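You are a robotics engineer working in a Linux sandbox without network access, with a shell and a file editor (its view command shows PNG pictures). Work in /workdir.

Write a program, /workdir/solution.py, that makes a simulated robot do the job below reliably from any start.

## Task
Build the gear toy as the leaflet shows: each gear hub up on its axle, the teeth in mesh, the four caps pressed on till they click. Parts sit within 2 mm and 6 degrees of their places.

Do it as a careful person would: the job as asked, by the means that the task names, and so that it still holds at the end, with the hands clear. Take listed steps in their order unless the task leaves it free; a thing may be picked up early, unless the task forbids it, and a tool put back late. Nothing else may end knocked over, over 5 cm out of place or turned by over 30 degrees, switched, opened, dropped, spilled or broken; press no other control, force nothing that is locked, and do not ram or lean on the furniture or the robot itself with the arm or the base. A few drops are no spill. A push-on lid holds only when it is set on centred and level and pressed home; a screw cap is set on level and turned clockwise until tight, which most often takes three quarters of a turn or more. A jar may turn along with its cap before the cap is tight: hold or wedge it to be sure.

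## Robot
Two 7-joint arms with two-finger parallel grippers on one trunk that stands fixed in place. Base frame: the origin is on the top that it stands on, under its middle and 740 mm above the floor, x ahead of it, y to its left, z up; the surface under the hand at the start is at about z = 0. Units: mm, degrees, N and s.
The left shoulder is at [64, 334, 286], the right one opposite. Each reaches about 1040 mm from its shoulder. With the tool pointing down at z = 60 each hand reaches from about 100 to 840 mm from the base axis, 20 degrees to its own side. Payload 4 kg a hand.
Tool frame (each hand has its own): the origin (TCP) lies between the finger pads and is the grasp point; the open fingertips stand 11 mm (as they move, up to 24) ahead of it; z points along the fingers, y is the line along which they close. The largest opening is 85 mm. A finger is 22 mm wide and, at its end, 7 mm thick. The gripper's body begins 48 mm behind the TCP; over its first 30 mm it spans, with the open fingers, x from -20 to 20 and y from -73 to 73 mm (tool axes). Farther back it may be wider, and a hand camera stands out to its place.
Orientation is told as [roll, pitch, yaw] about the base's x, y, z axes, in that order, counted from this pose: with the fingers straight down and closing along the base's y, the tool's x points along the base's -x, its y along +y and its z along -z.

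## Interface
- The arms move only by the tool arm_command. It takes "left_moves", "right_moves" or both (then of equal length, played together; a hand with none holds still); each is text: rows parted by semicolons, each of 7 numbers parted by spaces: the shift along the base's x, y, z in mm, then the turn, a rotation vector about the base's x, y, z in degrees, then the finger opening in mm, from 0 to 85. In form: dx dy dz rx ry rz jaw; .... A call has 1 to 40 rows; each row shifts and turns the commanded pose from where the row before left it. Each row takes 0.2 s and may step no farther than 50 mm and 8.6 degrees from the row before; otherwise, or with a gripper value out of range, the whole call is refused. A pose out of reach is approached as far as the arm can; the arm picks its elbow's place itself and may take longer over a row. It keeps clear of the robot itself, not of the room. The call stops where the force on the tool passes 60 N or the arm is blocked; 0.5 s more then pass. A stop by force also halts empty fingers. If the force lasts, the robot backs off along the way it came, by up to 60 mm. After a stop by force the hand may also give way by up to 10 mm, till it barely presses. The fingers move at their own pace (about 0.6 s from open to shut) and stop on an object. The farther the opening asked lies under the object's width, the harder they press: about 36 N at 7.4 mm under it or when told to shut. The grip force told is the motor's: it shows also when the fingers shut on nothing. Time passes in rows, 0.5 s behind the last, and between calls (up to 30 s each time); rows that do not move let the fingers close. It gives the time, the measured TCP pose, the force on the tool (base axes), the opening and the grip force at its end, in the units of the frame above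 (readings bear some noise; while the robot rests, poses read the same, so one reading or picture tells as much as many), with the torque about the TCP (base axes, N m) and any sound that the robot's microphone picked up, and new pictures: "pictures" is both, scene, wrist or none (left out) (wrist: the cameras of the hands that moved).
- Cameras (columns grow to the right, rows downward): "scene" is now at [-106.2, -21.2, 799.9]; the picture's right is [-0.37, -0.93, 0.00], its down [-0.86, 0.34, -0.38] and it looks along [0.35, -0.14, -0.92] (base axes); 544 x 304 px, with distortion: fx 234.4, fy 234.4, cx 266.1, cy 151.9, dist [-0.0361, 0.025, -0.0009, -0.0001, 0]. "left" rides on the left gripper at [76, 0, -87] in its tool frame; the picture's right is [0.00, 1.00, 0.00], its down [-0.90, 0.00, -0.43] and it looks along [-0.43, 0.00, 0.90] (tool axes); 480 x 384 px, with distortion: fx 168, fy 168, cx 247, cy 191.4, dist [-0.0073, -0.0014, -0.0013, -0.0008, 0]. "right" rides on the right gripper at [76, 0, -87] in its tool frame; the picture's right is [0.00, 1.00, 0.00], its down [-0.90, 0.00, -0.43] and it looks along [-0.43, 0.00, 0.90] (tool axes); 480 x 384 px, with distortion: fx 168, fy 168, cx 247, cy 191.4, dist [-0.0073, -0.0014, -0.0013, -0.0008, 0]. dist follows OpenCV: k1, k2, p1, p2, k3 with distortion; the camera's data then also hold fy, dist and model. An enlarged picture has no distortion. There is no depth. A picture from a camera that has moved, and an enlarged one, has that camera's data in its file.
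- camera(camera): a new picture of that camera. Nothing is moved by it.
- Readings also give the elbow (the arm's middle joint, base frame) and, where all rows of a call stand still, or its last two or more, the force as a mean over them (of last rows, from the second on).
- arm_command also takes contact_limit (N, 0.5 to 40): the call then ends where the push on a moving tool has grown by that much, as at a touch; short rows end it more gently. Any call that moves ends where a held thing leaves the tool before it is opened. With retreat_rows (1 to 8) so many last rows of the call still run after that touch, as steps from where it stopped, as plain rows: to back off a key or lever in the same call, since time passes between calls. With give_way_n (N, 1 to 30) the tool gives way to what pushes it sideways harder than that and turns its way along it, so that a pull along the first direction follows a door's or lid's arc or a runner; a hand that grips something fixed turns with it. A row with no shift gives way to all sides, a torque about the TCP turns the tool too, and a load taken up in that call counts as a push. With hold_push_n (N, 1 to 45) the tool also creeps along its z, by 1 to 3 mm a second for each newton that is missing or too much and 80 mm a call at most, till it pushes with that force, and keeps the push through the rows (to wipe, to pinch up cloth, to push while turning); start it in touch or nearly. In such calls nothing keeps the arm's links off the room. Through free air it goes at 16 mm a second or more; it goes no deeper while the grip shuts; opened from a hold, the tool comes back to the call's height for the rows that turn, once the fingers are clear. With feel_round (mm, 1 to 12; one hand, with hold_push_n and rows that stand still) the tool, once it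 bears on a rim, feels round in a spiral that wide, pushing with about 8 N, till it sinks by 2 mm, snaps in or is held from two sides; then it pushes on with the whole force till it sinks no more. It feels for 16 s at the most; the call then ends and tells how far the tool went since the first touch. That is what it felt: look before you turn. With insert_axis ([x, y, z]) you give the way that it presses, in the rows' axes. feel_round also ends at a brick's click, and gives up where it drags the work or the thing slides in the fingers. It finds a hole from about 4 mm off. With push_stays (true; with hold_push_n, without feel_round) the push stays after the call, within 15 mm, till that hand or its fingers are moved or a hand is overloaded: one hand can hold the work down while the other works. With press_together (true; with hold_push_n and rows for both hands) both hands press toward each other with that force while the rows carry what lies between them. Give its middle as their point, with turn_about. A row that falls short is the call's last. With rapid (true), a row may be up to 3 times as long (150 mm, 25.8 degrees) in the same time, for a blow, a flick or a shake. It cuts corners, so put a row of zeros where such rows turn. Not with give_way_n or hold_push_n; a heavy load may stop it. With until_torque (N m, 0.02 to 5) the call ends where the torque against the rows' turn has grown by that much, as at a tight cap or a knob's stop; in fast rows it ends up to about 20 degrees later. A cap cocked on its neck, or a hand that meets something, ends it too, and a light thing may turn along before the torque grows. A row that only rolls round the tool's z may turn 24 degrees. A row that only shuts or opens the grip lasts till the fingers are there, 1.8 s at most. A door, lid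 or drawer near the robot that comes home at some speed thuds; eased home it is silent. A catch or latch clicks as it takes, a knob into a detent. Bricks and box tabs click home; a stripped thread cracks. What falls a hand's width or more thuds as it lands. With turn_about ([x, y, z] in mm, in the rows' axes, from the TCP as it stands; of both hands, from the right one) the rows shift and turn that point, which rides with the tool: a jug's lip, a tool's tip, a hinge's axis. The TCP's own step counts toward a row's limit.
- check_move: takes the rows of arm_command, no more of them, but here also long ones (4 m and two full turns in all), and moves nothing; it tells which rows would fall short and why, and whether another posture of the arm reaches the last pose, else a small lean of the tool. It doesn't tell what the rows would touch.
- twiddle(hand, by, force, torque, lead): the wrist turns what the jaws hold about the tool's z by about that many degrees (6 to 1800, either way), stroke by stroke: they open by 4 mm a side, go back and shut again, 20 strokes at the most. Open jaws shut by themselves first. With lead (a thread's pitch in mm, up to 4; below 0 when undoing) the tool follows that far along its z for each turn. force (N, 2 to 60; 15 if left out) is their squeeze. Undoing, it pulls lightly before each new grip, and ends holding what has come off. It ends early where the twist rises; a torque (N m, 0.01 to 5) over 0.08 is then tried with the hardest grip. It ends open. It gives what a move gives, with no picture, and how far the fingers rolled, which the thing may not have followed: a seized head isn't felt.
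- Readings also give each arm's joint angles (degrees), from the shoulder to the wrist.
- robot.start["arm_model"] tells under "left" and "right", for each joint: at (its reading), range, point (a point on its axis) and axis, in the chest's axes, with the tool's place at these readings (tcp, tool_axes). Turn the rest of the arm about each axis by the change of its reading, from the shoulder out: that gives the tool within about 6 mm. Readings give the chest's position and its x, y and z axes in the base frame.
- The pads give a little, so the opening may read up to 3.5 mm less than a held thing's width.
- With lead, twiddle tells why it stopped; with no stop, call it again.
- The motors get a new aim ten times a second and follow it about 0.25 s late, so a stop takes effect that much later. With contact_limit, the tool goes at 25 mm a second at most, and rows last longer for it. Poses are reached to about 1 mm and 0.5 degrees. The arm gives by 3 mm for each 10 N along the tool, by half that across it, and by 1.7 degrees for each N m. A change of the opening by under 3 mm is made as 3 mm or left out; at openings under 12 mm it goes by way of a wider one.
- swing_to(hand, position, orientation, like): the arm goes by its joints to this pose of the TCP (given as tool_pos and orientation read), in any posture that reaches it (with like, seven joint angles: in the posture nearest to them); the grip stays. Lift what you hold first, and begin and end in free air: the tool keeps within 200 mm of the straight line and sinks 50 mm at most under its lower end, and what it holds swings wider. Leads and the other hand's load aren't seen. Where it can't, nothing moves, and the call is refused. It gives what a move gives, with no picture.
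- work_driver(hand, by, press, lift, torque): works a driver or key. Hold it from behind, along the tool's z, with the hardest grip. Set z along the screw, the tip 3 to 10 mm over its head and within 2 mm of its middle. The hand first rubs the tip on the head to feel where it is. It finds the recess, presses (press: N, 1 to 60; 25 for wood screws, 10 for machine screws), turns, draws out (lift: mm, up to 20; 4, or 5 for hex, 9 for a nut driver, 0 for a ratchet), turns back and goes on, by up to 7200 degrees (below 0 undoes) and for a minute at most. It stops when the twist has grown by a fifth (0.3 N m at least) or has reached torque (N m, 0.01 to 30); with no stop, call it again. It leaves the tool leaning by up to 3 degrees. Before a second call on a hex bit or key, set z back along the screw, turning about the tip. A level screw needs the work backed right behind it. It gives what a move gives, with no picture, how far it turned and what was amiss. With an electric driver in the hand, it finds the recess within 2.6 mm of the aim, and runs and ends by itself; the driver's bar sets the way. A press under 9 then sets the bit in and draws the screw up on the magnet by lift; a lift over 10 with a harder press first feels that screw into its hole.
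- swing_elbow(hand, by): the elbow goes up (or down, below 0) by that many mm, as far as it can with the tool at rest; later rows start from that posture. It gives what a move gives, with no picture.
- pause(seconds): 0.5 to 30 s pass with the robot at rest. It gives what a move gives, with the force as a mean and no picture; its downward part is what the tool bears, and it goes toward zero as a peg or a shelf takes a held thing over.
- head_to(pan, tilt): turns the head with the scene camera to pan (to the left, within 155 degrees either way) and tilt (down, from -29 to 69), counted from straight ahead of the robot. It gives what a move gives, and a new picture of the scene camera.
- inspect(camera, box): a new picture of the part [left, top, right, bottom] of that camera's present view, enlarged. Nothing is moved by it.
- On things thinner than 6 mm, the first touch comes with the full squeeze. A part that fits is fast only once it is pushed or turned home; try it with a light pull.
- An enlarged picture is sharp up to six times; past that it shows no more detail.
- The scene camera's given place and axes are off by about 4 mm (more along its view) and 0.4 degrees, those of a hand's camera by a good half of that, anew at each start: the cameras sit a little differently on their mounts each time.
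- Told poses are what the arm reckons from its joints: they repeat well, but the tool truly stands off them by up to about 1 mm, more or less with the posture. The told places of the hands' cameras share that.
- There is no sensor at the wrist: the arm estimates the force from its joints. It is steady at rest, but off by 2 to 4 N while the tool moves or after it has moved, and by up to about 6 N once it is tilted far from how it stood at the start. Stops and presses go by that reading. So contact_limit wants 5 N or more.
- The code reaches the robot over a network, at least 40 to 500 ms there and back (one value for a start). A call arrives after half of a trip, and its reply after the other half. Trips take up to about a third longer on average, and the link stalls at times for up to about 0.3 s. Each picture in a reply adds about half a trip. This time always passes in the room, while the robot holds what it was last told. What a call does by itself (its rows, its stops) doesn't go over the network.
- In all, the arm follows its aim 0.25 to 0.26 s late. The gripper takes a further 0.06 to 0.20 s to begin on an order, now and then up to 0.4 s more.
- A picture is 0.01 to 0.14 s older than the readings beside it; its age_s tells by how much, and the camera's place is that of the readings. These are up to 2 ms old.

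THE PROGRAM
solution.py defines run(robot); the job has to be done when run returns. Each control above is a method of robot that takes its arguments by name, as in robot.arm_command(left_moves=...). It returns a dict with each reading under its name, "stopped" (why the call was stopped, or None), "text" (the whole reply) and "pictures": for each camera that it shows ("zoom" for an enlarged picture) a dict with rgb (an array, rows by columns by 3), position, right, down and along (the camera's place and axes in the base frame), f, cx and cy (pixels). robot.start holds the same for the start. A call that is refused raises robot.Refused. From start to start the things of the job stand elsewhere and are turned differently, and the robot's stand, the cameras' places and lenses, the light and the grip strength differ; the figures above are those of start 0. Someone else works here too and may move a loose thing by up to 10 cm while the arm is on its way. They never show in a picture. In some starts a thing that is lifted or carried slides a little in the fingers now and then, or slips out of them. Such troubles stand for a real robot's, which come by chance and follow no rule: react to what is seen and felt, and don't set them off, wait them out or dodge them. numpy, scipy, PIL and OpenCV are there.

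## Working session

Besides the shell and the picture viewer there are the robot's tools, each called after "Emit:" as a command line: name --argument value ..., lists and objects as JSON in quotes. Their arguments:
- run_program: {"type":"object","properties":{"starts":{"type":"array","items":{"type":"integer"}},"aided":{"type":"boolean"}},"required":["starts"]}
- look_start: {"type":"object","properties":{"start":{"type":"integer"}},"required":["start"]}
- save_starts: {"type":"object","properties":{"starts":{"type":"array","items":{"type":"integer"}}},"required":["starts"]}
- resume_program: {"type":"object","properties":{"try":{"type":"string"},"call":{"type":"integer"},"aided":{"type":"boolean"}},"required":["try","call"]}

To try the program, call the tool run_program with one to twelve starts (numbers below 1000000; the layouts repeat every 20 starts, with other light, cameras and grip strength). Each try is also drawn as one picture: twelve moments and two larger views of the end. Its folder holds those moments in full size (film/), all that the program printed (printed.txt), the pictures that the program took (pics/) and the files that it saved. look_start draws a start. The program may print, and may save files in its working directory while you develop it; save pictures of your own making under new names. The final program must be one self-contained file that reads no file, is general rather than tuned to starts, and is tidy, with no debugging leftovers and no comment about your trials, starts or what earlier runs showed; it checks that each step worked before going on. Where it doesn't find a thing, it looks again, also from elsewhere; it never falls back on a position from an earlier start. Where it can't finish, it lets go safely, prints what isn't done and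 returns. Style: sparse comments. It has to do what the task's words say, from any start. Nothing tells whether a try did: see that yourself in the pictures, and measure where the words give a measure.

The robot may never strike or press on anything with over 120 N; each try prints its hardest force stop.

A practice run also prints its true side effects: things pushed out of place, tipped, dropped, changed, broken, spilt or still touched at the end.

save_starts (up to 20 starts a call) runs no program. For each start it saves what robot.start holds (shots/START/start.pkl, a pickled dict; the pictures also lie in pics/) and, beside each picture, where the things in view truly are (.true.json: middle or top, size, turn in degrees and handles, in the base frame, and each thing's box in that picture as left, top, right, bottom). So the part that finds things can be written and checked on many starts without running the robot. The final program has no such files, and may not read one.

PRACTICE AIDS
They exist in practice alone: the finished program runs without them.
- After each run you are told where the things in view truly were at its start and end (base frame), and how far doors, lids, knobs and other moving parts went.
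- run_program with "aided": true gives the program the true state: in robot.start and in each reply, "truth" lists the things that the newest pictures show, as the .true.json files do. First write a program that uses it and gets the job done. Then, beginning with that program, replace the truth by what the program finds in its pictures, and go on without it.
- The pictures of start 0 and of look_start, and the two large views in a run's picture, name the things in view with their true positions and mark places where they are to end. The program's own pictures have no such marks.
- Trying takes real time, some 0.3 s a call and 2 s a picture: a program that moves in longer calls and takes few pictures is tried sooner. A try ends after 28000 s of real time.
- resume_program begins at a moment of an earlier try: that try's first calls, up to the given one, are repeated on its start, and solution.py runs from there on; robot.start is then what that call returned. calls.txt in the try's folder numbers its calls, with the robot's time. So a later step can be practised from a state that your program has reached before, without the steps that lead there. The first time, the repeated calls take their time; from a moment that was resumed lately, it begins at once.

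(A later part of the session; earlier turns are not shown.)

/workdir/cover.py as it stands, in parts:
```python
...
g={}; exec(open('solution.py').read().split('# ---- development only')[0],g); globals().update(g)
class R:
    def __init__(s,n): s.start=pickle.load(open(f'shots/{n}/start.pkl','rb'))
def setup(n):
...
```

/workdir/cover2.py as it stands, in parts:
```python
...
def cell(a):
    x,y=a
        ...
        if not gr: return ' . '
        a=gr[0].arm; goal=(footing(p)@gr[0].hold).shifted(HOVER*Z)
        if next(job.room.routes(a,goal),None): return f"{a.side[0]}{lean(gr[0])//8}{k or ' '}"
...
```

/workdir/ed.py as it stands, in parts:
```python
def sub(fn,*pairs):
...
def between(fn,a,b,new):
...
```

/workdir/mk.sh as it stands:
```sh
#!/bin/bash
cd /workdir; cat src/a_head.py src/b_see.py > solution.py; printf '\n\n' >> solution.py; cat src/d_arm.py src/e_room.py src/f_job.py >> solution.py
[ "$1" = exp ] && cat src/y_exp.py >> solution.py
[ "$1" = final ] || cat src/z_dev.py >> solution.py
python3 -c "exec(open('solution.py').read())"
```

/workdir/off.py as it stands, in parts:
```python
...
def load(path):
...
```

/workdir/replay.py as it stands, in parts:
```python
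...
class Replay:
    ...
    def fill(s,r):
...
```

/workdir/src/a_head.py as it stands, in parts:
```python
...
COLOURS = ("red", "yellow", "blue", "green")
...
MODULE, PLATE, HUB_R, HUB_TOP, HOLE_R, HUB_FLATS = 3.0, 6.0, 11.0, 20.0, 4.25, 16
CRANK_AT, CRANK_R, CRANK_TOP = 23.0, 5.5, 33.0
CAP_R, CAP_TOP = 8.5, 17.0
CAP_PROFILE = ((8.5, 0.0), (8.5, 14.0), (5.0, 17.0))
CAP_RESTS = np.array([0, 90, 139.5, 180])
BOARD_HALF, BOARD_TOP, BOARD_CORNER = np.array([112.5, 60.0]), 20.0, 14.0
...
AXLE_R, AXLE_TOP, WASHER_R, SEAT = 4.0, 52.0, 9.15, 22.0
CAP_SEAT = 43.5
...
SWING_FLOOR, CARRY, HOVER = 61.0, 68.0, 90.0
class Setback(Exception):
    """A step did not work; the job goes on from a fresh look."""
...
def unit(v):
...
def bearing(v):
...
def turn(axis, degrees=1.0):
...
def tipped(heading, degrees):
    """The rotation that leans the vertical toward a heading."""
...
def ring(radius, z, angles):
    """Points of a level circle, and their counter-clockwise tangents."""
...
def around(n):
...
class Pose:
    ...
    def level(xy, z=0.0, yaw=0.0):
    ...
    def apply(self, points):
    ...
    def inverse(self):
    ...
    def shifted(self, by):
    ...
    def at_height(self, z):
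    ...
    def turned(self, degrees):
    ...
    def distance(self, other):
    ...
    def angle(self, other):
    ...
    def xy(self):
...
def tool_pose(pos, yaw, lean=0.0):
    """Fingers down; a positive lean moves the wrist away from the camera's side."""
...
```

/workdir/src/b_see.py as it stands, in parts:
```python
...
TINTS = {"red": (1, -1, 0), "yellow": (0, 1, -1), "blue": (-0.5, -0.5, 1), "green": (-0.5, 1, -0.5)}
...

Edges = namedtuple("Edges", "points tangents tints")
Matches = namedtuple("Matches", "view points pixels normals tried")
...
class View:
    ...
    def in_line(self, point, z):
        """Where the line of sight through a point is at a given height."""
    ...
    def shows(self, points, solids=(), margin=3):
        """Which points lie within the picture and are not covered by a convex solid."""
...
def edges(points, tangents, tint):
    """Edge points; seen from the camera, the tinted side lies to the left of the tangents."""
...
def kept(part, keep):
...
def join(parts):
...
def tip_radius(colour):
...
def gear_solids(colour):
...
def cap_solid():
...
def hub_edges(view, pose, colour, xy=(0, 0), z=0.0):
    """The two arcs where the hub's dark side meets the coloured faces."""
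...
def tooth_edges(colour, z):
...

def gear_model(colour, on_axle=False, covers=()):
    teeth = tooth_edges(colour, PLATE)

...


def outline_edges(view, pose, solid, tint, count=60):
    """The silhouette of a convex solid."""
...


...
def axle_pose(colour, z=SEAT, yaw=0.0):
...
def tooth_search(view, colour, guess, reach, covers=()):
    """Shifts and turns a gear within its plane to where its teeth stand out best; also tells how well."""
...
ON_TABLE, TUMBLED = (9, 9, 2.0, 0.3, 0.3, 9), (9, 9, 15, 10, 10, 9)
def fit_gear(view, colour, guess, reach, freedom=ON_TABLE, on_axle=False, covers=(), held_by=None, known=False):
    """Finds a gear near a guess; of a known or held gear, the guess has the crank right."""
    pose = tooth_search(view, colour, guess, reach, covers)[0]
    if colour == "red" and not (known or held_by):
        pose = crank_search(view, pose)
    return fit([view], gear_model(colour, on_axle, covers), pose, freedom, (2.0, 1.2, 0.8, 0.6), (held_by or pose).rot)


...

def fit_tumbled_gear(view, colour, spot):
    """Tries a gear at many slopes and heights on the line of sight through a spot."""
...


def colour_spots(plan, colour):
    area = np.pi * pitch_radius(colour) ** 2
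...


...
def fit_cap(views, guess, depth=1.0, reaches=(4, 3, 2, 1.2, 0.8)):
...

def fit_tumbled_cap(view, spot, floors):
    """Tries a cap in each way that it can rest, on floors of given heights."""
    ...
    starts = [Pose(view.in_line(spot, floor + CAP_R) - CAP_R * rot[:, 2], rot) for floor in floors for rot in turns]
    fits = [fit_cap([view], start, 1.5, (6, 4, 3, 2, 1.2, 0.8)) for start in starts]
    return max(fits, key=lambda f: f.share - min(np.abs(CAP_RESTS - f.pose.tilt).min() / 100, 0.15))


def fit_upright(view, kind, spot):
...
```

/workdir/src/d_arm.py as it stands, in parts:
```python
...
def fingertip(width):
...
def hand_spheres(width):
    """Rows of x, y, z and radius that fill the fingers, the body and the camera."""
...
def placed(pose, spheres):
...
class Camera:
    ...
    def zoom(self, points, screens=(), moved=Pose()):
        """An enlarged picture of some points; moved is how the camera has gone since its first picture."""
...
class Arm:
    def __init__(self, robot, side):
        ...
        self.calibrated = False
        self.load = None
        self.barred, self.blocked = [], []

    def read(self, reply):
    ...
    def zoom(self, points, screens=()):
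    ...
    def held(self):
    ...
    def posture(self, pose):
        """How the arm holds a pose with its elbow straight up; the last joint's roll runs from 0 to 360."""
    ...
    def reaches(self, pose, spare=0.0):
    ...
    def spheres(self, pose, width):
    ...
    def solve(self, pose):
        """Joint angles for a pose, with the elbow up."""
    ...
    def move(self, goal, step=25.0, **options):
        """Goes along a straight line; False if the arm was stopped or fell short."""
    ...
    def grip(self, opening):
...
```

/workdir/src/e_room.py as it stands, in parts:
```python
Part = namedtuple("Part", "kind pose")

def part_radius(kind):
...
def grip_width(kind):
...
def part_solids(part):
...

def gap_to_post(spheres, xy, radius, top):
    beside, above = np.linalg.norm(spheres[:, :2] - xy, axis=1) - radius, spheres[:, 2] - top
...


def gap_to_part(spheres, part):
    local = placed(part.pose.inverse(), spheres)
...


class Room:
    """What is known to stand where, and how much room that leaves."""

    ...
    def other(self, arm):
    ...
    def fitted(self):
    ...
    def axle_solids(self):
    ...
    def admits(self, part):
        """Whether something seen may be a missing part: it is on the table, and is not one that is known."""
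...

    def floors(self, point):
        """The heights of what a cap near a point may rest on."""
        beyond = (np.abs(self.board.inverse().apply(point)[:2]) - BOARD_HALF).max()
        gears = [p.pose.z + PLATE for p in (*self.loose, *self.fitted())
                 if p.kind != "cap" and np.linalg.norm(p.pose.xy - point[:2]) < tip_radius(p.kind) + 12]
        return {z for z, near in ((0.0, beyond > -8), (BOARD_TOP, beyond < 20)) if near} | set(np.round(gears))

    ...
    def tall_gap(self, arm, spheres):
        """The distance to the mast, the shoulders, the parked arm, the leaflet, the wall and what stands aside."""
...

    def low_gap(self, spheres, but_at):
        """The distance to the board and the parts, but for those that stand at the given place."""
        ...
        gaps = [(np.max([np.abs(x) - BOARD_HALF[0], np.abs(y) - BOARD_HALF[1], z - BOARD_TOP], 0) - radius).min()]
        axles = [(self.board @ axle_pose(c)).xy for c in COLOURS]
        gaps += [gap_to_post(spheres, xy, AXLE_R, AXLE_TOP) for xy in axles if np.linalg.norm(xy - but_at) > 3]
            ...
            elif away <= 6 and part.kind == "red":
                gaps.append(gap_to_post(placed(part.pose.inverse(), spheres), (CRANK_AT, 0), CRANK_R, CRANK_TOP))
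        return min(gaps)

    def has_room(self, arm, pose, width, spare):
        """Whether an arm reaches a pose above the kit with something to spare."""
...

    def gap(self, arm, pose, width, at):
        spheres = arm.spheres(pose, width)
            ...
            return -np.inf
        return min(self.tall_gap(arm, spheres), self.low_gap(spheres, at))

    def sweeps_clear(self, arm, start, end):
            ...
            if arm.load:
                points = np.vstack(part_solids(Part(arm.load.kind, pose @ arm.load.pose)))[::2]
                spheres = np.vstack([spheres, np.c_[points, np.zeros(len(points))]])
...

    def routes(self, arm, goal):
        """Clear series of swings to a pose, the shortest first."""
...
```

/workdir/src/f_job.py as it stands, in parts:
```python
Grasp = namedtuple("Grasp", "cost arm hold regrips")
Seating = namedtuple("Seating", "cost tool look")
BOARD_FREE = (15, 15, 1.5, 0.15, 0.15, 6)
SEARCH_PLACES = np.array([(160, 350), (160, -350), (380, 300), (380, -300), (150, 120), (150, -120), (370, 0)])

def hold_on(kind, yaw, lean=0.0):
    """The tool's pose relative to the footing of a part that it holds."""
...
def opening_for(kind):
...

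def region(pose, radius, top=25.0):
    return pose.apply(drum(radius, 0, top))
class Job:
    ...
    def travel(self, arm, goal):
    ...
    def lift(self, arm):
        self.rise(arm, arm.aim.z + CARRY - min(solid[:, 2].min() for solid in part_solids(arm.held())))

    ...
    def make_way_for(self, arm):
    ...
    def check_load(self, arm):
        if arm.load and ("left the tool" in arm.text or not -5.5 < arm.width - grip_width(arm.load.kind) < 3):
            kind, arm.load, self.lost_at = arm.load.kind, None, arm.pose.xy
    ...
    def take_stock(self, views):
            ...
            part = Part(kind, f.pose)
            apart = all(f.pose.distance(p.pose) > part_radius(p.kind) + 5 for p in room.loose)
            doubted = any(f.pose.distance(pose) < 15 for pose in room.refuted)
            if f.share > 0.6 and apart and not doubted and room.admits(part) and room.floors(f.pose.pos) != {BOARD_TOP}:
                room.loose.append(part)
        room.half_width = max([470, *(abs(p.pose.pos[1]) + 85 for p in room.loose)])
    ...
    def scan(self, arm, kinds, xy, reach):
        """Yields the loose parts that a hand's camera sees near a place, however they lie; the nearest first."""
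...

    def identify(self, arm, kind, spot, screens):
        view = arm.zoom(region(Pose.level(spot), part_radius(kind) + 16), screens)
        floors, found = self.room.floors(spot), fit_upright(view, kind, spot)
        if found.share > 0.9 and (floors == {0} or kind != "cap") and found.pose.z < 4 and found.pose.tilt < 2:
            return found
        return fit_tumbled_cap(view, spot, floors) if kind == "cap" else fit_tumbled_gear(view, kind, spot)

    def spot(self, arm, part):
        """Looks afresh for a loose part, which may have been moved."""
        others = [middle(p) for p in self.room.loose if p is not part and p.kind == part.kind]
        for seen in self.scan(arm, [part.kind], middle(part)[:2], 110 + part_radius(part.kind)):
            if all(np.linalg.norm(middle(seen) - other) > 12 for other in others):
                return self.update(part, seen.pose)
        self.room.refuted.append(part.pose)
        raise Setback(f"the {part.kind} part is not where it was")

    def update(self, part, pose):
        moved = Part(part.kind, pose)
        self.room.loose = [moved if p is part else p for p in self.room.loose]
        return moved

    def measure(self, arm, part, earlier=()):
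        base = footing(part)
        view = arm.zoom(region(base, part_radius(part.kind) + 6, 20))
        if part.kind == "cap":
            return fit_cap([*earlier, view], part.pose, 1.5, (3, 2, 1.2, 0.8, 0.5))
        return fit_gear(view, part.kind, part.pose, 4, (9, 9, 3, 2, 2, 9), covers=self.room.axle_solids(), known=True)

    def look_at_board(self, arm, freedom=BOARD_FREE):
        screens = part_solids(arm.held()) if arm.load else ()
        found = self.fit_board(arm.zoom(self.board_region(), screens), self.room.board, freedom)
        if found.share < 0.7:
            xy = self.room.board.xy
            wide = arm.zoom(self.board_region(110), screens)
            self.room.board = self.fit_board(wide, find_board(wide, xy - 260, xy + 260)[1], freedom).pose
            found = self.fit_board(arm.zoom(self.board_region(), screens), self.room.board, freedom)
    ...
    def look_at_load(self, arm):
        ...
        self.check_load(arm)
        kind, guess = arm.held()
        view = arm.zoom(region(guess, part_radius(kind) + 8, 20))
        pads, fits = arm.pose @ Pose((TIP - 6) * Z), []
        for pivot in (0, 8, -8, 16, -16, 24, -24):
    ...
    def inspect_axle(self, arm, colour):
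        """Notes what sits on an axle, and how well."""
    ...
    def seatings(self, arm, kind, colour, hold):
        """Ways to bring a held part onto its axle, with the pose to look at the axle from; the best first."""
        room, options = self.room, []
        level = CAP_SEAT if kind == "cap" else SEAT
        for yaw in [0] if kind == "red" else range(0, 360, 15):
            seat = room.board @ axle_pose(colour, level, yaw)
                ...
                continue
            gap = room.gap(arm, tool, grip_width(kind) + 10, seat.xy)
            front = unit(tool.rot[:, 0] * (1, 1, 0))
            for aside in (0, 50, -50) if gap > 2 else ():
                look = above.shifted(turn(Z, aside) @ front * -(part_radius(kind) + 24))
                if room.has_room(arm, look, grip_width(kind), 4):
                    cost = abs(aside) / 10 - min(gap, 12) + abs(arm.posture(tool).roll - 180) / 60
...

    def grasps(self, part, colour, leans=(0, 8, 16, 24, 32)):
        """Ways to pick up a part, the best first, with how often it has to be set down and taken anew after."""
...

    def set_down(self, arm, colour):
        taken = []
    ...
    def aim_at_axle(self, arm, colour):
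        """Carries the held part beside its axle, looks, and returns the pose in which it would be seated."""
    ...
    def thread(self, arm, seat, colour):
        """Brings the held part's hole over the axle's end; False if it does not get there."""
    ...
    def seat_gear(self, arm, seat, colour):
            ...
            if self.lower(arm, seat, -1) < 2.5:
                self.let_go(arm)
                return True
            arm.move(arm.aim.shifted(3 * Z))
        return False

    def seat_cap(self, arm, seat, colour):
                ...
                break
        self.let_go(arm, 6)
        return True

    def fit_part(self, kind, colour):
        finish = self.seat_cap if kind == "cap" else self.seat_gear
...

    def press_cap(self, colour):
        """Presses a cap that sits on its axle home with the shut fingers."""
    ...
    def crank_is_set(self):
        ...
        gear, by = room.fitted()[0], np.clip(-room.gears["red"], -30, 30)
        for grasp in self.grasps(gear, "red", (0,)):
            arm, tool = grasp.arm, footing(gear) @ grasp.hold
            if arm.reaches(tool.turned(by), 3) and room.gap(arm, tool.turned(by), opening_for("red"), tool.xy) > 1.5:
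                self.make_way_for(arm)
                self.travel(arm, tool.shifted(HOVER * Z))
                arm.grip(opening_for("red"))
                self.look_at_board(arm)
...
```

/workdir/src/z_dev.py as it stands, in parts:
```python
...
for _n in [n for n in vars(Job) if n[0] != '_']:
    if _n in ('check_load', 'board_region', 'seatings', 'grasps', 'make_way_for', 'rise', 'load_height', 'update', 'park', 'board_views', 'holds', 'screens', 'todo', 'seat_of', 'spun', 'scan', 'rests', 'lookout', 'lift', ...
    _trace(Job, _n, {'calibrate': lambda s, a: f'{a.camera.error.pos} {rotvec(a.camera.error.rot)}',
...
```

View /workdir/pics/a.png

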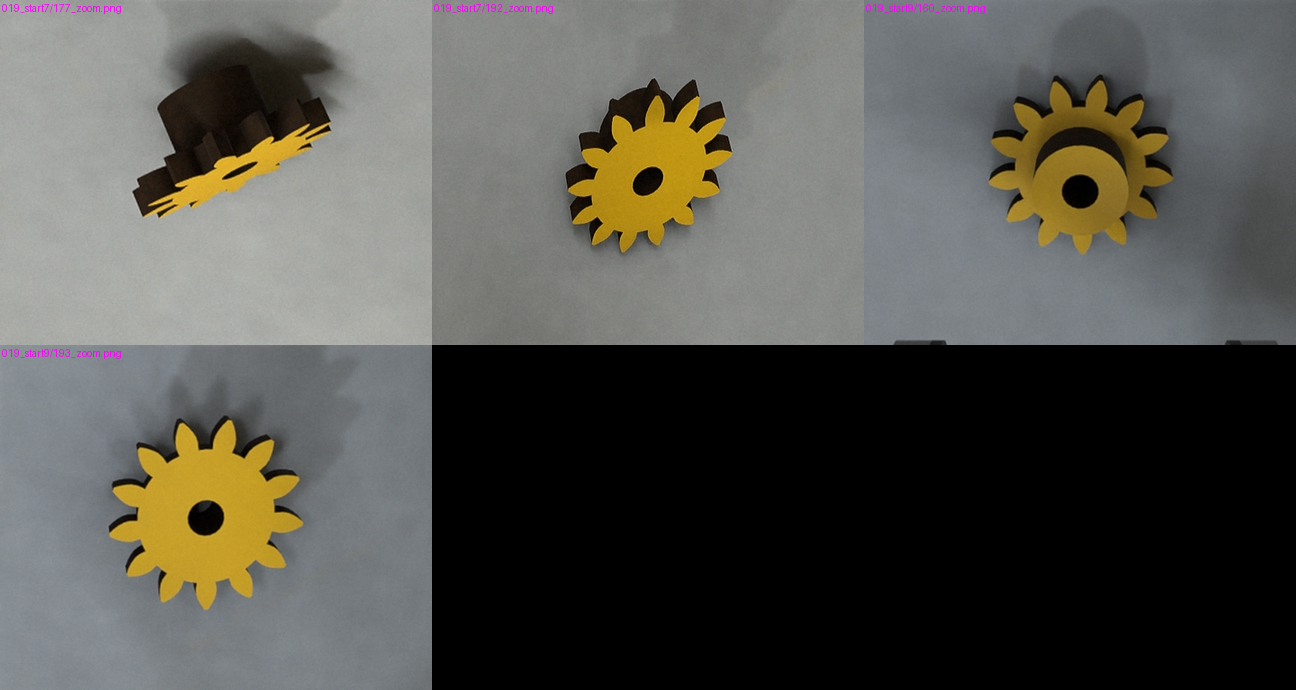

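```bash
cd /workdir && cp -r src src_v4 && python3 - <<'E'
exec(open('ed.py').read())
import re
F='src/f_job.py'; B='src/b_see.py'; E_='src/e_room.py'; D='src/d_arm.py'
# vision
between(B,"def gear_model(","def outline_edges(",'''def hole_edges(colour, z):
    points, tangents = ring(HOLE_R, z, around(20))
    return edges(points, -tangents, TINTS[colour])


def shows_underside(view, pose):
    return (view.pose.pos - pose.pos) @ pose.axis < 0


def gear_model(colour, on_axle=False, covers=()):
    teeth = tooth_edges(colour, PLATE)
    face = join([teeth, hole_edges(colour, PLATE)])
    underside = Edges(FLIP.apply(face.points), face.tangents @ FLIP.rot.T, face.tints)

    def model(view, pose):
        if shows_underside(view, pose):
            return kept(underside, view.shows(pose.apply(underside.points), covers))
        tall = [pose.apply(solid) for solid in gear_solids(colour)[1:]]
        hub = join([hub_edges(view, pose, colour)] + [hole_edges(colour, HUB_TOP)] * (not on_axle))
        return join([kept(teeth, view.shows(pose.apply(teeth.points), [*tall, *covers])),
                     kept(hub, view.shows(pose.apply(hub.points), tall[1:]))])
    return model


''')
sub(B,
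("""    pose = tooth_search(view, colour, guess, reach, covers)[0]
    if colour == "red" and not (known or held_by):
""","""    face = FLIP if shows_underside(view, guess) else Pose()
    pose = tooth_search(view, colour, guess @ face, reach, covers)[0] @ face
    if colour == "red" and not (known or held_by or face is FLIP):
"""),
("""Edges = namedtuple(""","""# Swaps the two faces of a gear's plate.
FLIP = Pose(PLATE * Z, turn(X, 180))

Edges = namedtuple("""))
between(B,"def fit_tumbled_gear(","def colour_spots(",'''def tumbled_gear_fits(view, colour, spot):
    """Tries a gear either side up, at many slopes and heights on the line of sight through a spot."""
    slopes = [np.eye(3)] + [tipped(heading, slope) for slope in range(12, 61, 12) for heading in range(0, 360, 30)]
    starts = [tooth_search(view, colour, Pose(view.in_line(spot, z) - PLATE * rot[:, 2], rot), 12)
              for z in (14, 36) for rot in slopes]
    starts.sort(key=lambda start: -start[1])
    rough = [fit_gear(view, colour, pose @ face, 1, TUMBLED) for pose, _ in starts[:10] for face in (Pose(), FLIP)]
    return [fit_gear(view, colour, f.pose, 1, TUMBLED) for f in rough]


''')
sub(B,("def fit_tumbled_cap(","def tumbled_cap_fits("),
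("""    fits = [fit_cap([view], start, 1.5, (6, 4, 3, 2, 1.2, 0.8)) for start in starts]
    return max(fits, key=lambda f: f.share - min(np.abs(CAP_RESTS - f.pose.tilt).min() / 100, 0.15))
""","""    return [fit_cap([view], start, 1.5, (6, 4, 3, 2, 1.2, 0.8)) for start in starts]
"""))
# parts
between(E_,'Part = namedtuple("Part"',"class Room:",'''class Part(namedtuple("Part", "kind pose")):
    """A cap, or a gear of some colour."""

    @property
    def radius(self):
        return CAP_R if self.kind == "cap" else tip_radius(self.kind)

    @property
    def solids(self):
        return [self.pose.apply(solid) for solid in ([cap_solid()] if self.kind == "cap" else gear_solids(self.kind))]

    @property
    def bottom(self):
        return np.vstack(self.solids)[:, 2].min()

    @property
    def middle(self):
        return self.pose.apply((CAP_R if self.kind == "cap" else PLATE / 2) * Z)

    @property
    def by_rim(self):
        """An overturned gear is gripped by its teeth, any other by its hub."""
        return self.kind != "cap" and self.pose.tilt > 90

    @property
    def lying(self):
        """Whether it can be gripped only across its slope."""
        return (self.kind == "cap" or self.by_rim) and 20 < self.pose.tilt < 168

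    @property
    def width(self):
        return 2 * (self.radius if self.kind == "cap" or self.by_rim else HUB_R)

    @property
    def opening(self):
        return min(self.width + 18, 85)

    @property
    def footing(self):
        """The frame in which it is gripped; this turns only with parts that have to be gripped a certain way."""
        pose = self.pose
        if self.kind == "cap" or self.by_rim:
            pose = Pose.level(self.middle, self.middle[2] - CAP_R * (not self.by_rim), bearing(pose.axis) * self.lying)
        elif pose.tilt < 4:
            pose = Pose.level(pose.xy, pose.z, pose.yaw * (self.kind == "red"))
        elif self.kind != "red":
            pose = Pose(pose.pos, tipped(bearing(pose.axis), pose.tilt))
        return pose.at_height(0) if pose.z < 4 and pose.tilt < 4 else pose

    def stands_like(self, other, within):
        a, b = self.footing, other.footing
        return a.distance(b) < within and a.angle(b) < 10 and abs(self.pose.tilt - other.pose.tilt) < 20

    def hold(self, yaw, lean=0.0):
        """The tool's pose for a grip, relative to the footing."""
        tool, slope = tool_pose((0, 0, 0), yaw, lean), np.sin(np.radians(lean))
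        lowest = 2.5 if self.kind == "cap" else PLATE + 2
        tips = 9 * tool.axis if self.by_rim else turn(Z, yaw) @ (-8 * slope, 0, lowest + 11 * abs(slope))
        return tool.shifted(tips - fingertip(self.width) * tool.axis)

    def grip_yaws(self):
        """A hub creeps round in the fingers till they lie on two of its flats; the crank marks those of the red one."""
        if self.lying:
            return 0, 180, -10, 10, 170, 190
        return np.degrees(around(HUB_FLATS * (1 if self.kind == "red" else 2)))

    def squared(self):
        """Where the shutting fingers bring a part that is given in the tool's frame."""
        axis = self.pose.axis
        rot = turn(np.cross(axis, unit(axis * (1, 0, 1))), np.degrees(1)) @ self.pose.rot
        part = Part(self.kind, Pose(rot=rot))
        return Part(self.kind, part.pose.shifted(self.middle * (1, 0, 1) - part.middle))

    def gap(self, spheres):
        posts = [((0, 0), CAP_R, CAP_TOP)]
        if self.kind != "cap":
            posts = [((0, 0), self.radius, PLATE), ((0, 0), HUB_R, HUB_TOP)] + [CRANK] * (self.kind == "red")
        local = placed(self.pose.inverse(), spheres)
        return min(gap_to_post(local, *post) for post in posts)


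def gap_to_post(spheres, xy, radius, top):
    beside, beyond = np.linalg.norm(spheres[:, :2] - xy, axis=1) - radius, np.abs(spheres[:, 2] - top / 2) - top / 2
    return (np.maximum(beside, beyond) - spheres[:, 3]).min(initial=np.inf)


''')
sub('src/a_head.py',("CAP_R, CAP_TOP = ","CRANK = (CRANK_AT, 0), CRANK_R, CRANK_TOP\nCAP_R, CAP_TOP = "))
sub(E_,("gap_to_part(spheres, part)","part.gap(spheres)"),("(CRANK_AT, 0), CRANK_R, CRANK_TOP))","*CRANK))"),
("""    def floors(self, point):
        \"\"\"The heights of what a cap near a point may rest on.\"\"\"
        beyond = (np.abs(self.board.inverse().apply(point)[:2]) - BOARD_HALF).max()
""",'''    def beyond_board(self, point):
        return (np.abs(self.board.inverse().apply(point)[:2]) - BOARD_HALF).max()

    def oddity(self, part):
        """How much it counts against a fit that a part would not stay so."""
        if part.kind == "cap":
            return min(np.abs(CAP_RESTS - part.pose.tilt).min() / 100, 0.15)
        points = np.vstack(part.solids[:2])
        lowest = points[points[:, 2] < points[:, 2].min() + 3]
        rests = any(abs(point[2] - z) < 4 for point in lowest[::3] for z in self.floors(point, part.kind))
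        return 0.15 * (not rests) + 0.03 * part.by_rim

    def floors(self, point, kind):
        """The heights of what a part may rest on near a point."""
        beyond = self.beyond_board(point)
'''),
("""if p.kind != "cap" and np.linalg.norm(p.pose.xy - point[:2]) < tip_radius(p.kind) + 12]""","""if p.kind not in ("cap", kind) and np.linalg.norm(p.pose.xy - point[:2]) < p.radius + 12]"""),
("""np.vstack(part_solids(Part(arm.load.kind, pose @ arm.load.pose)))""","np.vstack(Part(arm.load.kind, pose @ arm.load.pose).solids)"))
sub(D,("        self.load = None\n","        self.load = self.taken = None\n"))
between(F,"def hold_on(","def region(","")
sub(F,
("BOARD_FREE = (","LEANS = (0, 8, 16, 24, 32, 45, 57, 68)\nBOARD_FREE = ("),
("CARRY - min(solid[:, 2].min() for solid in part_solids(arm.held())))","CARRY - arm.held().bottom)"),
("arm.width - grip_width(arm.load.kind) < 3","arm.width - arm.taken.width < 3"),
("""            apart = all(f.pose.distance(p.pose) > part_radius(p.kind) + 5 for p in room.loose)
            doubted = any(f.pose.distance(pose) < 15 for pose in room.refuted)
            if f.share > 0.6 and apart and not doubted and room.admits(part) and room.floors(f.pose.pos) != {BOARD_TOP}:
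""","""            apart = all(f.pose.distance(p.pose) > p.radius + 5 for p in room.loose)
            doubted = any(f.pose.distance(pose) < 15 for pose in room.refuted)
            on_table = room.beyond_board(f.pose.pos) > part.radius / 2 + 16
            if f.share > 0.6 and apart and on_table and not doubted and room.admits(part):
"""))
between(F,"    def identify(","    def look_at_board(",'''    def identify(self, arm, kind, spot, screens):
        room = self.room
        view = arm.zoom(region(Pose.level(spot), Part(kind, None).radius + 16), screens)
        floors, found = room.floors(spot, kind), fit_upright(view, kind, spot)
        if found.share > 0.9 and (floors == {0} or kind != "cap") and found.pose.z < 4 and found.pose.tilt < 2:
            return found
        fits = tumbled_cap_fits(view, spot, floors) if kind == "cap" else tumbled_gear_fits(view, kind, spot)
        return max(fits, key=lambda f: f.share - room.oddity(Part(kind, f.pose)))

    def spot(self, arm, part):
        """Looks afresh for a loose part, which may have been moved."""
        others = [p.middle for p in self.room.loose if p is not part and p.kind == part.kind]
        for seen in self.scan(arm, [part.kind], part.middle[:2], 110 + part.radius):
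            if all(np.linalg.norm(seen.middle - other) > 12 for other in others):
                return self.update(part, seen.pose)
        raise self.doubt(part, f"the {part.kind} part is not where it was")

    def doubt(self, part, why):
        """Has the next survey look for a part with a hand's camera."""
        self.room.refuted.append(part.pose)
        self.lost_at = part.pose.xy
        return Setback(why)

    def update(self, part, pose):
        moved = Part(part.kind, pose)
        self.room.loose = [moved if p is part else p for p in self.room.loose]
        return moved

    def measure(self, arm, part, earlier=()):
        view = arm.zoom(region(part.pose, part.radius + 6, 20))
        if part.kind == "cap":
            return fit_cap([*earlier, view], part.pose, 1.5, (3, 2, 1.2, 0.8, 0.5))
        return fit_gear(view, part.kind, part.pose, 4, (9, 9, 3, 2, 2, 9), covers=self.room.axle_solids(), known=True)

''')
sub(F,("""        kind, guess = arm.held()
        view = arm.zoom(region(guess, part_radius(kind) + 8, 20))
""","""        if arm.taken.by_rim:
            return
        kind, guess = arm.held()
        view = arm.zoom(region(guess, arm.load.radius + 8, 20))
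"""),
("""        level = CAP_SEAT if kind == "cap" else SEAT
""","""        level, part = CAP_SEAT if kind == "cap" else SEAT, Part(kind, Pose())
"""),
("grip_width(kind) + 10","part.width + 10"),("-(part_radius(kind) + 24)","-(part.radius + 24)"),("look, grip_width(kind), 4","look, part.width, 4"))
between(F,"    def grasps(","    def set_down(",'''    def grasps(self, part, colour, leans=LEANS):
        """Ways to pick up a part, the best first, with how often it has to be set down and taken anew after."""
        options, base = [], part.footing
        for arm in self.arms:
            across = max(-base.pos[1] * arm.outward, 0)
            can_seat = cache(lambda yaw: bool(self.seatings(arm, part.kind, colour, part.hold(yaw))))
            for lean in leans:
                count = len(options)
                for yaw, sign in product(part.grip_yaws(), (1, -1) if lean else (1,)):
                    hold = part.hold(yaw, sign * lean)
                    tool = base @ hold
                    if tool.tilt < 110 or not all(arm.reaches(tool.shifted(up * base.axis), 5) for up in (0, HOVER)):
                        continue
                    gap = min(self.room.gap(arm, tool.shifted(up * base.axis), part.opening, base.xy) for up in (0, 42))
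                    if gap > 1.5:
                        askew = 180 - (part.pose.inverse() @ tool).tilt
                        direct = askew < 5 and can_seat(yaw if part.kind == "red" else 0)
                        regrips = 0 if direct else 1 + (askew > righting_tilt(part.kind) + 45) + (askew > 150)
                        cost = lean + 50 * regrips - min(gap, 12) + across / 25 + (180 - tool.tilt) / 4
                        cost += abs(arm.posture(tool).roll - 180) / 60 + 3 * (arm.pose.z > 300)
                        options.append(Grasp(cost, arm, hold, regrips))
                if len(options) > count + 4 and part.pose.tilt < 4:
                    break
        return sorted(options, key=lambda option: option.cost)

    def rests(self, arm):
        """Poses over the table's origin in which the held part may be let go, the most upright first."""
        kind, hold = arm.load.kind, arm.load.pose.inverse()
        overturned = (90, 110, 140) if kind == "cap" else (180,)
        for steepest in (35, 50, 72):
            for tilt in (*np.linspace(0, righting_tilt(kind), 8), *overturned * (steepest > 50)):
                rest = Pose(rot=tipped(bearing(hold.axis), tilt))
                hand = placed(rest @ hold, hand_spheres(round(arm.taken.width)))
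                bottom = Part(kind, rest).bottom
                rise = max(-bottom, 1 - (hand[:, 2] - hand[:, 3]).min())
                if 180 - (rest @ hold).tilt < steepest and rise + bottom < 4:
                    yield rest.turned(arm.pose.yaw - (rest @ hold).yaw).shifted(rise * Z)
                    if tilt <= righting_tilt(kind):
                        break

    def free_spot(self, arm, colour, taken):
        """Where and how to set the held part down, so that the next grip brings it nearer to its axle."""
        room, kind, hold = self.room, arm.load.kind, arm.load.pose.inverse()
        spots = [np.array([x, y, 0]) for x in range(130, 480, 30) for y in range(-270, 271, 30)]
        spots = [spot for spot in spots if all(np.linalg.norm(spot[:2] - xy) > 70 for xy in taken)]
        spots.sort(key=lambda spot: np.linalg.norm(spot - arm.pose.pos))
        for rest, spot in product(self.rests(arm), spots):
            body = np.array([[*spot[:2], 10, arm.load.radius + 28]])
            if min(room.tall_gap(arm, body), room.low_gap(body)) < 0:
                continue
            for spin in sorted(range(-180, 180, 30), key=abs):
                part = Part(kind, rest.turned(spin).shifted(spot))
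                tool = part.pose @ hold
                if (arm.reaches(tool, 5) and arm.reaches(tool.shifted(HOVER * Z), 5)
                        and room.gap(arm, tool, arm.taken.opening) > 8):
                    settled = part.settled()
                    upright = settled.pose.tilt < 4
                    best = self.grasps(settled, colour, [0] if upright else LEANS[4:])[:1]
                    if best and best[0].regrips <= (not upright):
                        return part.pose, settled
                    break
        raise Setback("there is no free spot")

    # Handling

    def close_on(self, arm, part, hold):
        """Goes down round a part, looking on the way, and grips it; False if the part has gone."""
        views = []
        for height in (42, 0):
            base = part.footing
            goal = (base @ hold).shifted(height * base.axis)
            abreast = goal.shifted(base.axis * ((arm.aim.pos - goal.pos) @ base.axis))
            if not (arm.move(abreast) and arm.move(goal, contact_limit=8)):
                if not arm.stopped:
                    arm.barred.append(goal)
                return False
            found = self.measure(arm, part, views)
            views = [m.view for m in found.matches]
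            if found.share < 0.5 or not part.stands_like(Part(part.kind, found.pose), 4 + height / 7):
                return False
            part = self.update(part, found.pose)
        arm.grip(part.width - 9)
        arm.taken, arm.load = part, Part(part.kind, arm.pose.inverse() @ part.pose).squared()
        self.check_load(arm)
        self.room.loose = [p for p in self.room.loose if p is not part]
        return True

    def pick(self, kind, colour):
        """Takes the loose part of a kind that is nearest to an axle and lifts it; returns how."""
        room = self.room
        for _ in range(12):
            axle = room.board @ axle_pose(colour)
            parts = sorted((p for p in room.loose if p.kind == kind), key=lambda p: p.pose.distance(axle))
            if not parts:
                raise Setback(f"no {kind} part is to be seen")
            part, grasp = next(((p, g) for p in parts for g in self.grasps(p, colour)), (parts[0], None))
            if not grasp:
                raise self.doubt(part, f"no hand gets at the {kind} part")
            arm = grasp.arm
            self.make_way_for(arm)
            with suppress(NoWay):
                self.travel(arm, (part.footing @ grasp.hold).shifted(HOVER * part.footing.axis))
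                hover = arm.aim
                arm.grip(part.opening)
                seen = self.spot(arm, part)
                if seen.stands_like(part, 12):
                    if self.close_on(arm, seen, grasp.hold):
                        self.lift(arm)
                        return grasp
                    arm.move(hover)
        raise Setback(f"the {kind} part is not to be had")

    def let_go(self, arm, gap=10):
        arm.load = None
        for more in (-2, 2, gap):
            arm.grip(min(arm.taken.width + more, 85))
        self.rise(arm, max(arm.aim.z + 55, 105))

''')
between(F,"    def fit_part(","    def press_cap(",'''    def put_on(self, arm, colour):
        """Brings the held part onto its axle and lets go; else lifts it clear again."""
        finish = self.seat_cap if arm.load.kind == "cap" else self.seat_gear
        seat = self.aim_at_axle(arm, colour)
        if seat and self.thread(arm, seat, colour):
            finish(arm, seat, colour)
        if arm.load:
            self.lift(arm)
        return not arm.load

    def fit_part(self, kind, colour):
        for _ in range(8):
            grasp = self.pick(kind, colour)
            if not grasp.regrips and any(self.put_on(grasp.arm, colour) for _ in range(2)):
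                return self.inspect_axle(grasp.arm, colour)
            self.set_down(grasp.arm, colour)
        raise Setback(f"the {kind} part does not get onto its axle")

''')
sub(F,("""                self.let_go(arm)
                return True
            arm.move(arm.aim.shifted(3 * Z))
        return False
""","""                return self.let_go(arm)
            arm.move(arm.aim.shifted(3 * Z))
"""),("""        self.let_go(arm, 6)
        return True
""","""        self.let_go(arm, 6)
"""),
('tool.turned(by), opening_for("red"), tool.xy','tool.turned(by), gear.opening, tool.xy'),('arm.grip(opening_for("red"))','arm.grip(gear.opening)'),
('self.grasps(gear, "red", (0,))','self.grasps(gear, "red", [0])'))
sub(E_,("""    def gap(self, spheres):
        posts""",'''    def settled(self):
        """How it comes to rest on the table when it is let go so."""
        tilt, heading = self.pose.tilt, bearing(self.pose.axis)
        rests = CAP_RESTS[1:] if self.kind == "cap" else [180]
        final = 0 if tilt < righting_tilt(self.kind) + 1 else min(rests, key=lambda rest: abs(rest - tilt))
        part = Part(self.kind, Pose(rot=tipped(heading, final - tilt) @ self.pose.rot))
        return Part(self.kind, part.pose.shifted((*(self.middle - part.middle)[:2], -part.bottom)))

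    def gap(self, spheres):
        posts'''),
("def gap_to_post(",'''def righting_tilt(kind):
    """The steepest tilt from which a part that is let go on the table falls upright."""
    return 28 if kind == "cap" else 70


def gap_to_post('''),
("def low_gap(self, spheres, but_at):","def low_gap(self, spheres, but_at=None):"),
("def gap(self, arm, pose, width, at):","def gap(self, arm, pose, width, but_at=None):"),("self.low_gap(spheres, at))","self.low_gap(spheres, but_at))"))
between(E_,"        axles = [(self.board @","    def has_room(",'''
        def spared(xy):
            return but_at is not None and np.linalg.norm(xy - but_at) < 6

        axles = [(self.board @ axle_pose(c)).xy for c in COLOURS]
        gaps += [gap_to_post(spheres, xy, AXLE_R, AXLE_TOP) for xy in axles if not spared(xy)]
        for part in (*self.loose, *self.fitted()):
            if not spared(part.middle[:2]):
                gaps.append(part.gap(spheres))
            elif part.kind == "red":
                gaps.append(gap_to_post(placed(part.pose.inverse(), spheres), *CRANK))
        return min(gaps)

''')
for fn in (F,E_):
    s=open(fn).read()
    s=re.sub(r'\bmiddle\((\w+)\)',r'\1.middle',s); s=re.sub(r'\bfooting\((?!self)(\w+)\)',r'\1.footing',s)
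    s=s.replace('part_solids(arm.held())','arm.held().solids'); s=re.sub(r'part_solids\((\w+)\)',r'\1.solids',s)
    s=s.replace('def self.middle','def middle(self)')
    open(fn,'w').write(s)
sub('src/z_dev.py',("'progress',","'progress', 'doubt', 'put_on',"))
E
grep -n "grip_width\|opening_for\|part_radius\|part_solids\|hold_on\|is_lying\|middle(\|footing(" src/[a-f]_*.py; ./mk.sh; sed -i 's/footing(p)/p.footing/' cover.py cover2.py; python3 cover.py | head -8
```

```text
src/e_room.py:17:    def middle(self):
src/e_room.py:39:    def footing(self):Traceback (most recent call last):
  File "/workdir/cover.py", line 20, in <module>
    job=setup(n); out=[]; t=time.time()
  File "/workdir/cover.py", line 7, in setup
    job=Job(R(n)); room=job.room
  File "<string>", line 1057, in __init__
AttributeError: 'R' object has no attribute 'Refused'
```

```bash
cd /workdir && sed -i 's/^class R:/class R:\n    class Refused(Exception): pass/' cover.py && python3 cover.py | head -6; cat > geart.py <<'E'
from replay import *
import sys,time,re
np.set_printoptions(precision=2,suppress=True)
from cover import setup
import cover; g=cover.g
run=sys.argv[1]; R=Replay(run); txt=open(run+'/trace.txt').read(); room=setup(int(run.split('start')[1])%20).room
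err={m[1]:g['nudged'](g['Pose'](),np.array((m[2]+' '+m[3]).split(),float)) for m in re.finditer(r'> calibrate (\w+)[\s\S]*?< calibrate +\[(.*?)\] \[(.*?)\]',txt)}
for m in list(re.finditer(r'#(\d+) > identify (\w+) (\w+) \[(.*?)\].*= Fit\((.*)',txt))[int(sys.argv[2]):int(sys.argv[3])]:
    v=g['View'](R.fill(R.rec[int(m[1])+1][2])['pictures']['zoom'],err[m[2]]); s=np.array(m[4].split(),float); t=time.time(); k=m[3]
    fs=g['tumbled_gear_fits'](v,k,s); sc=lambda f:f.share-room.oddity(g['Part'](k,f.pose))
    a,b=(max([f for f in fs if (f.pose.tilt>90)==o],key=sc) for o in (0,1))
    print(m[1],k,*(f'| {f.share:.2f} {sc(f):.2f} {f.pose.pos} t{f.pose.tilt:.0f}' for f in (a,b)),round(time.time()-t,1))
E
python3 geart.py runs/019_start7 0 9; python3 geart.py runs/019_start9 2 11
```

```text
0 8 red:r0 yel:r8* blu:l0 gre:r0 cap:r0 cap:r0 cap:l8* cap:l0 1.7
1 8 red:r0 yel:l0 blu:r0 gre:l0 cap:l0 cap:r0 cap:l0 cap:r0 1.9
2 8 red:l0 yel:r0 blu:r0 gre:l0 cap:l0 cap:l0 cap:r0 cap:r0 2.0
3 8 red:r0 yel:l0 blu:l0 gre:r0 cap:r0 cap:r0 cap:r0 cap:r0 1.6
4 8 red:r0 yel:l0 blu:r0 gre:l0 cap:r0 cap:l0 cap:r0 cap:r0 1.8
5 8 red:r0 yel:r16* NOROUTE blu:r0 gre:r0 cap:l16* cap:r0 cap:r0 cap:l24* 3.1
43 red | 1.00 1.00 [229.01 -45.47   0.61] t0 | 0.87 0.69 [229.03 -45.48   6.67] t180 4.9
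75 red | 1.00 1.00 [339.28  23.    21.3 ] t0 | 0.91 0.73 [339.3   22.98  27.45] t180 4.8
80 red | 0.98 0.98 [339.74  23.01  20.89] t0 | 0.91 0.73 [339.74  23.01  26.96] t180 4.6
113 yellow | 1.00 1.00 [ 492.81 -160.86    0.99] t0 | 0.84 0.66 [ 492.95 -160.86    7.36] t180 3.0
151 yellow | 0.23 0.23 [286.83 -52.05  15.02] t52 | 0.43 0.40 [287.87 -57.09  21.93] t131 2.9
164 yellow | 0.59 0.59 [284.35 -50.53  18.22] t49 | 1.00 0.97 [282.57 -54.69  22.02] t131 2.9
238 yellow | 0.60 0.60 [284.51 -50.22  18.51] t49 | 1.00 0.97 [282.74 -54.49  22.1 ] t131 2.9
353 yellow | 0.60 0.60 [284.58 -50.38  18.06] t49 | 1.00 0.97 [282.78 -54.55  21.83] t131 2.8
412 yellow | 0.61 0.61 [284.2  -50.07  18.68] t49 | 1.00 0.97 [282.45 -54.31  22.37] t131 2.9
58 red | 1.00 1.00 [ 383.66 -154.02    1.45] t0 | 0.87 0.69 [ 383.67 -154.01    7.54] t180 4.6
92 red | 1.00 1.00 [146.09 -74.15  12.23] t17 | 0.91 0.88 [146.53 -75.9   18.05] t163 4.7
100 red | 1.00 1.00 [144.68 -73.27  12.  ] t17 | 0.86 0.83 [145.1  -75.06  17.79] t163 4.6
133 yellow | 1.00 1.00 [ 312.08 -125.18    1.44] t0 | 0.84 0.66 [ 312.19 -125.1     7.88] t179 2.9
163 yellow | 0.52 0.52 [344.39 -69.05   5.92] t15 | 1.00 0.97 [344.75 -64.64  21.94] t180 2.9
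168 yellow | 0.66 0.51 [345.01 -64.75  15.6 ] t0 | 1.00 0.97 [344.98 -64.78  21.55] t180 2.8
196 yellow | 0.64 0.49 [345.12 -64.97  15.71] t0 | 1.00 0.97 [345.06 -64.99  21.62] t180 2.9
204 yellow | 0.62 0.47 [343.99 -63.71  16.03] t0 | 1.00 0.97 [343.86 -63.72  21.87] t180 3.0
211 yellow | 0.63 0.48 [344.04 -64.68  16.16] t0 | 1.00 0.97 [344.06 -64.73  22.05] t180 3.0
```

```bash
cd /workdir && cat > plant.py <<'E'
from cover import *
rng=np.random.default_rng(int(sys.argv[1]))
for n in range(int(sys.argv[2])):
    s=rng.integers(20); job=setup(s); room=job.room
    kind=rng.choice(['cap','cap',*COLOURS]); tilt=rng.choice([90,139.5,180]) if kind=='cap' else {'red':155,'yellow':rng.choice([131,180])}.get(kind,180)
    i=next(i for i,p in enumerate(room.loose) if p.kind==kind); old=room.loose[i]
    p=Part(kind,Pose(rot=tipped(rng.uniform(0,360),tilt))); p=Part(kind,p.pose.shifted((*old.pose.xy,-p.bottom))); room.loose[i]=p
    out=f'{s} {kind} {tilt} {p.pose.xy.round()}:'; t=time.time()
    for k in range(5):
        gr=job.grasps(p,'blue' if kind=='cap' else kind)
        if not gr: out+=' NOGRASP'; break
        for q in gr[:6]:
            a=q.arm; tool=p.footing@q.hold
            if next(room.routes(a,tool.shifted(HOVER*Z)),None): break
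            out+='x'
        out+=f' {a.side[0]}{lean(q)}*{q.regrips}'
        if not q.regrips: break
        a.pose=tool; a.taken=p; a.load=Part(kind,tool.inverse()@p.pose).squared(); a.width=p.width; room.loose.pop(i)
        a.pose=tool.shifted(68*Z); a.joints=a.solve(a.pose)
        try: rest,p=job.free_spot(a,'blue' if kind=='cap' else kind,[])
        except Setback: out+=' NOSPOT'; break
        tl=rest@a.load.pose.inverse(); r=next(room.routes(a,tl.shifted(68*Z)),None)
        out+=f' ->t{rest.tilt:.0f}/{180-tl.tilt:.0f}{"" if r else "NOROUTE"}@{rest.xy.round()}'; room.loose.insert(i,p); a.load=None; a.pose=a.parked; a.joints=a.solve(a.parked); a.width=85
    print(out,round(time.time()-t,1),flush=True)
E
(python3 plant.py 1 12 > /tmp/p1 & python3 plant.py 2 12 > /tmp/p2; wait); cat /tmp/p1 /tmp/p2
```

```text
9 yellow 180 [ 311. -125.]: r32*2 ->t180/32@[400. -90.] r68*1 ->t70/42@[400. -90.] r0*0 13.4
19 blue 180 [194. 304.]: l32*2 ->t180/32@[220. -60.] l68*1 ->t70/42@[220. -60.] r0*0 22.8
17 red 155 [ 380. -117.]: r8*2 NOSPOT 10.9
16 yellow 180 [ 84. 104.]: l32*2 ->t180/32@[ 130. -120.] r32*2 NOSPOT 26.4
17 blue 180 [463.  26.]: l32*2 ->t180/32@[ 130. -120.] r32*2 NOSPOT 42.9
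10 red 155 [ 137. -150.]: r45*1 ->t70/40@[130.  30.] l0*0 0.6
2 red 155 [ 197. -237.]: l8*2 ->t180/33@[ 130. -120.] r32*2 NOSPOT 13.9
2 green 180 [382. 261.]: l32*2 ->t180/32@[130. -90.] r32*2 NOSPOT 32.6
0 blue 180 [324. 120.]: l32*2 NOSPOT 26.6
5 cap 180.0 [263. 353.]: l32*2 ->t110/38@[370.  30.] l24*1 ->t20/46@[370.  30.] r0*0 1.8
1 blue 180 [250. 281.]: l32*2 NOSPOT 26.5
10 blue 180 [235. 279.]: l32*2 ->t180/32@[ 430. -120.] r68*1 ->t70/42@[ 430. -120.] r0*0 17.0
16 cap 90.0 [284. 247.]: l24*1 ->t20/46@[ 310. -120.] r0*0 0.9
5 red 155 [ 423. -306.]: r8*2 NOSPOT 2.2
16 blue 180 [ 93. 219.]: l32*2 ->t180/32@[ 130. -120.] r32*2 NOSPOT 22.1
3 yellow 131 [ 258. -231.]: l16*1 ->t70/45@[ 250. -240.] l0*0 0.6
6 yellow 131 [ 477. -163.]: r24*1 ->t60/47@[ 460. -150.] r0*0 0.9
3 blue 180 [402.  95.]: l32*2 NOSPOT 20.0
4 yellow 180 [ 214. -329.]: r32*2 ->t180/32@[130. 120.] l32*2 ->t180/32@[190. -60.] l68*1 ->t70/42@[190. -60.] r0*0 40.6
19 red 155 [467. -54.]: r45*1 ->t70/40@[460. -60.] r0*0 0.7
6 red 155 [453. -58.]: r45*1 ->t70/40@[460. -60.] r0*0 0.7
10 green 180 [431. -33.]: l68*1 ->t70/42@[430. -30.] r0*0 1.9
18 green 180 [106. 204.]: l32*2 NOSPOT 17.5
9 blue 180 [495. 345.]: l32*2 NOSPOT 27.4
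```

```bash
cd /workdir && cat > reach68.py <<'E'
from cover import *
from collections import Counter
job=setup(1); room=job.room; room.loose=[]; room.board=Pose.level((900,900)); room.leaflet=Pose.level((440,0))
p=Part('blue',Pose((0,0,20),tipped(0,180)))
for ln in (-45,57,65):
  why=Counter(); print('lean',ln)
  for x in range(400,129,-54):
    row=''
    for y in range(270,-271,-54):
        n=0
        for a in job.arms:
            for yaw in range(0,360,15):
                tool=p.footing.shifted((x,y,8))@p.hold(yaw,ln); q=a.posture(tool)
                r='span' if not 255<q.span<717 else 'twist' if abs(q.twist)>120 else 'bend' if not 4<q.bend<112 else 'roll' if abs(q.roll-180)>158 else 'hover' if not a.reaches(tool.shifted(90*Z),5) else 'gap' if room.gap(a,tool,81)<8 else 'ok'
                why[r]+=1; n+=r=='ok'
        row+=f'{n:3d}'
    print(x,row)
  print(why)
E
python3 reach68.py
```

```text
lean -45
400   6  7  8  8  8  8  8  8  8  7  6
346  14 14 18 20 23 24 23 20 18 14 14
292  14 17 18 19 24 24 24 19 18 17 14
238  16 19 20 21 26 28 26 21 20 19 16
184  15 17 18 19 22 24 22 19 18 17 15
130  11 16 17 20 20 20 20 20 17 16 11
Counter({'ok': 1118, 'span': 907, 'gap': 858, 'twist': 220, 'hover': 49, 'bend': 16})
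lean 57
400   1  2  3  3  2  2  2  3  3  2  1
346   3  2  1  3  3  6  3  3  1  2  3
292   1  1  0  0  1  2  1  0  0  1  1
238   3  2  2  1  0  0  0  1  2  2  3
184   3  4  4  3  1  0  1  3  4  4  3
130   4  4  3  4  0  0  0  4  3  4  4
Counter({'roll': 1405, 'span': 962, 'gap': 325, 'twist': 212, 'ok': 138, 'bend': 68, 'hover': 58})
lean 65
400   1  1  1  2  2  2  2  2  1  1  1
346   1  0  0  1  2  6  2  0  0  0  1
292   1  0  0  0  0  0  0  0  0  0  1
238   1  1  0  0  0  0  0  0  0  1  1
184   2  1  1  0  0  0  0  0  1  1  2
130   3  3  5  3  0  0  0  3  5  3  3
Counter({'roll': 1373, 'span': 979, 'gap': 280, 'twist': 212, 'hover': 130, 'bend': 123, 'ok': 71})
```

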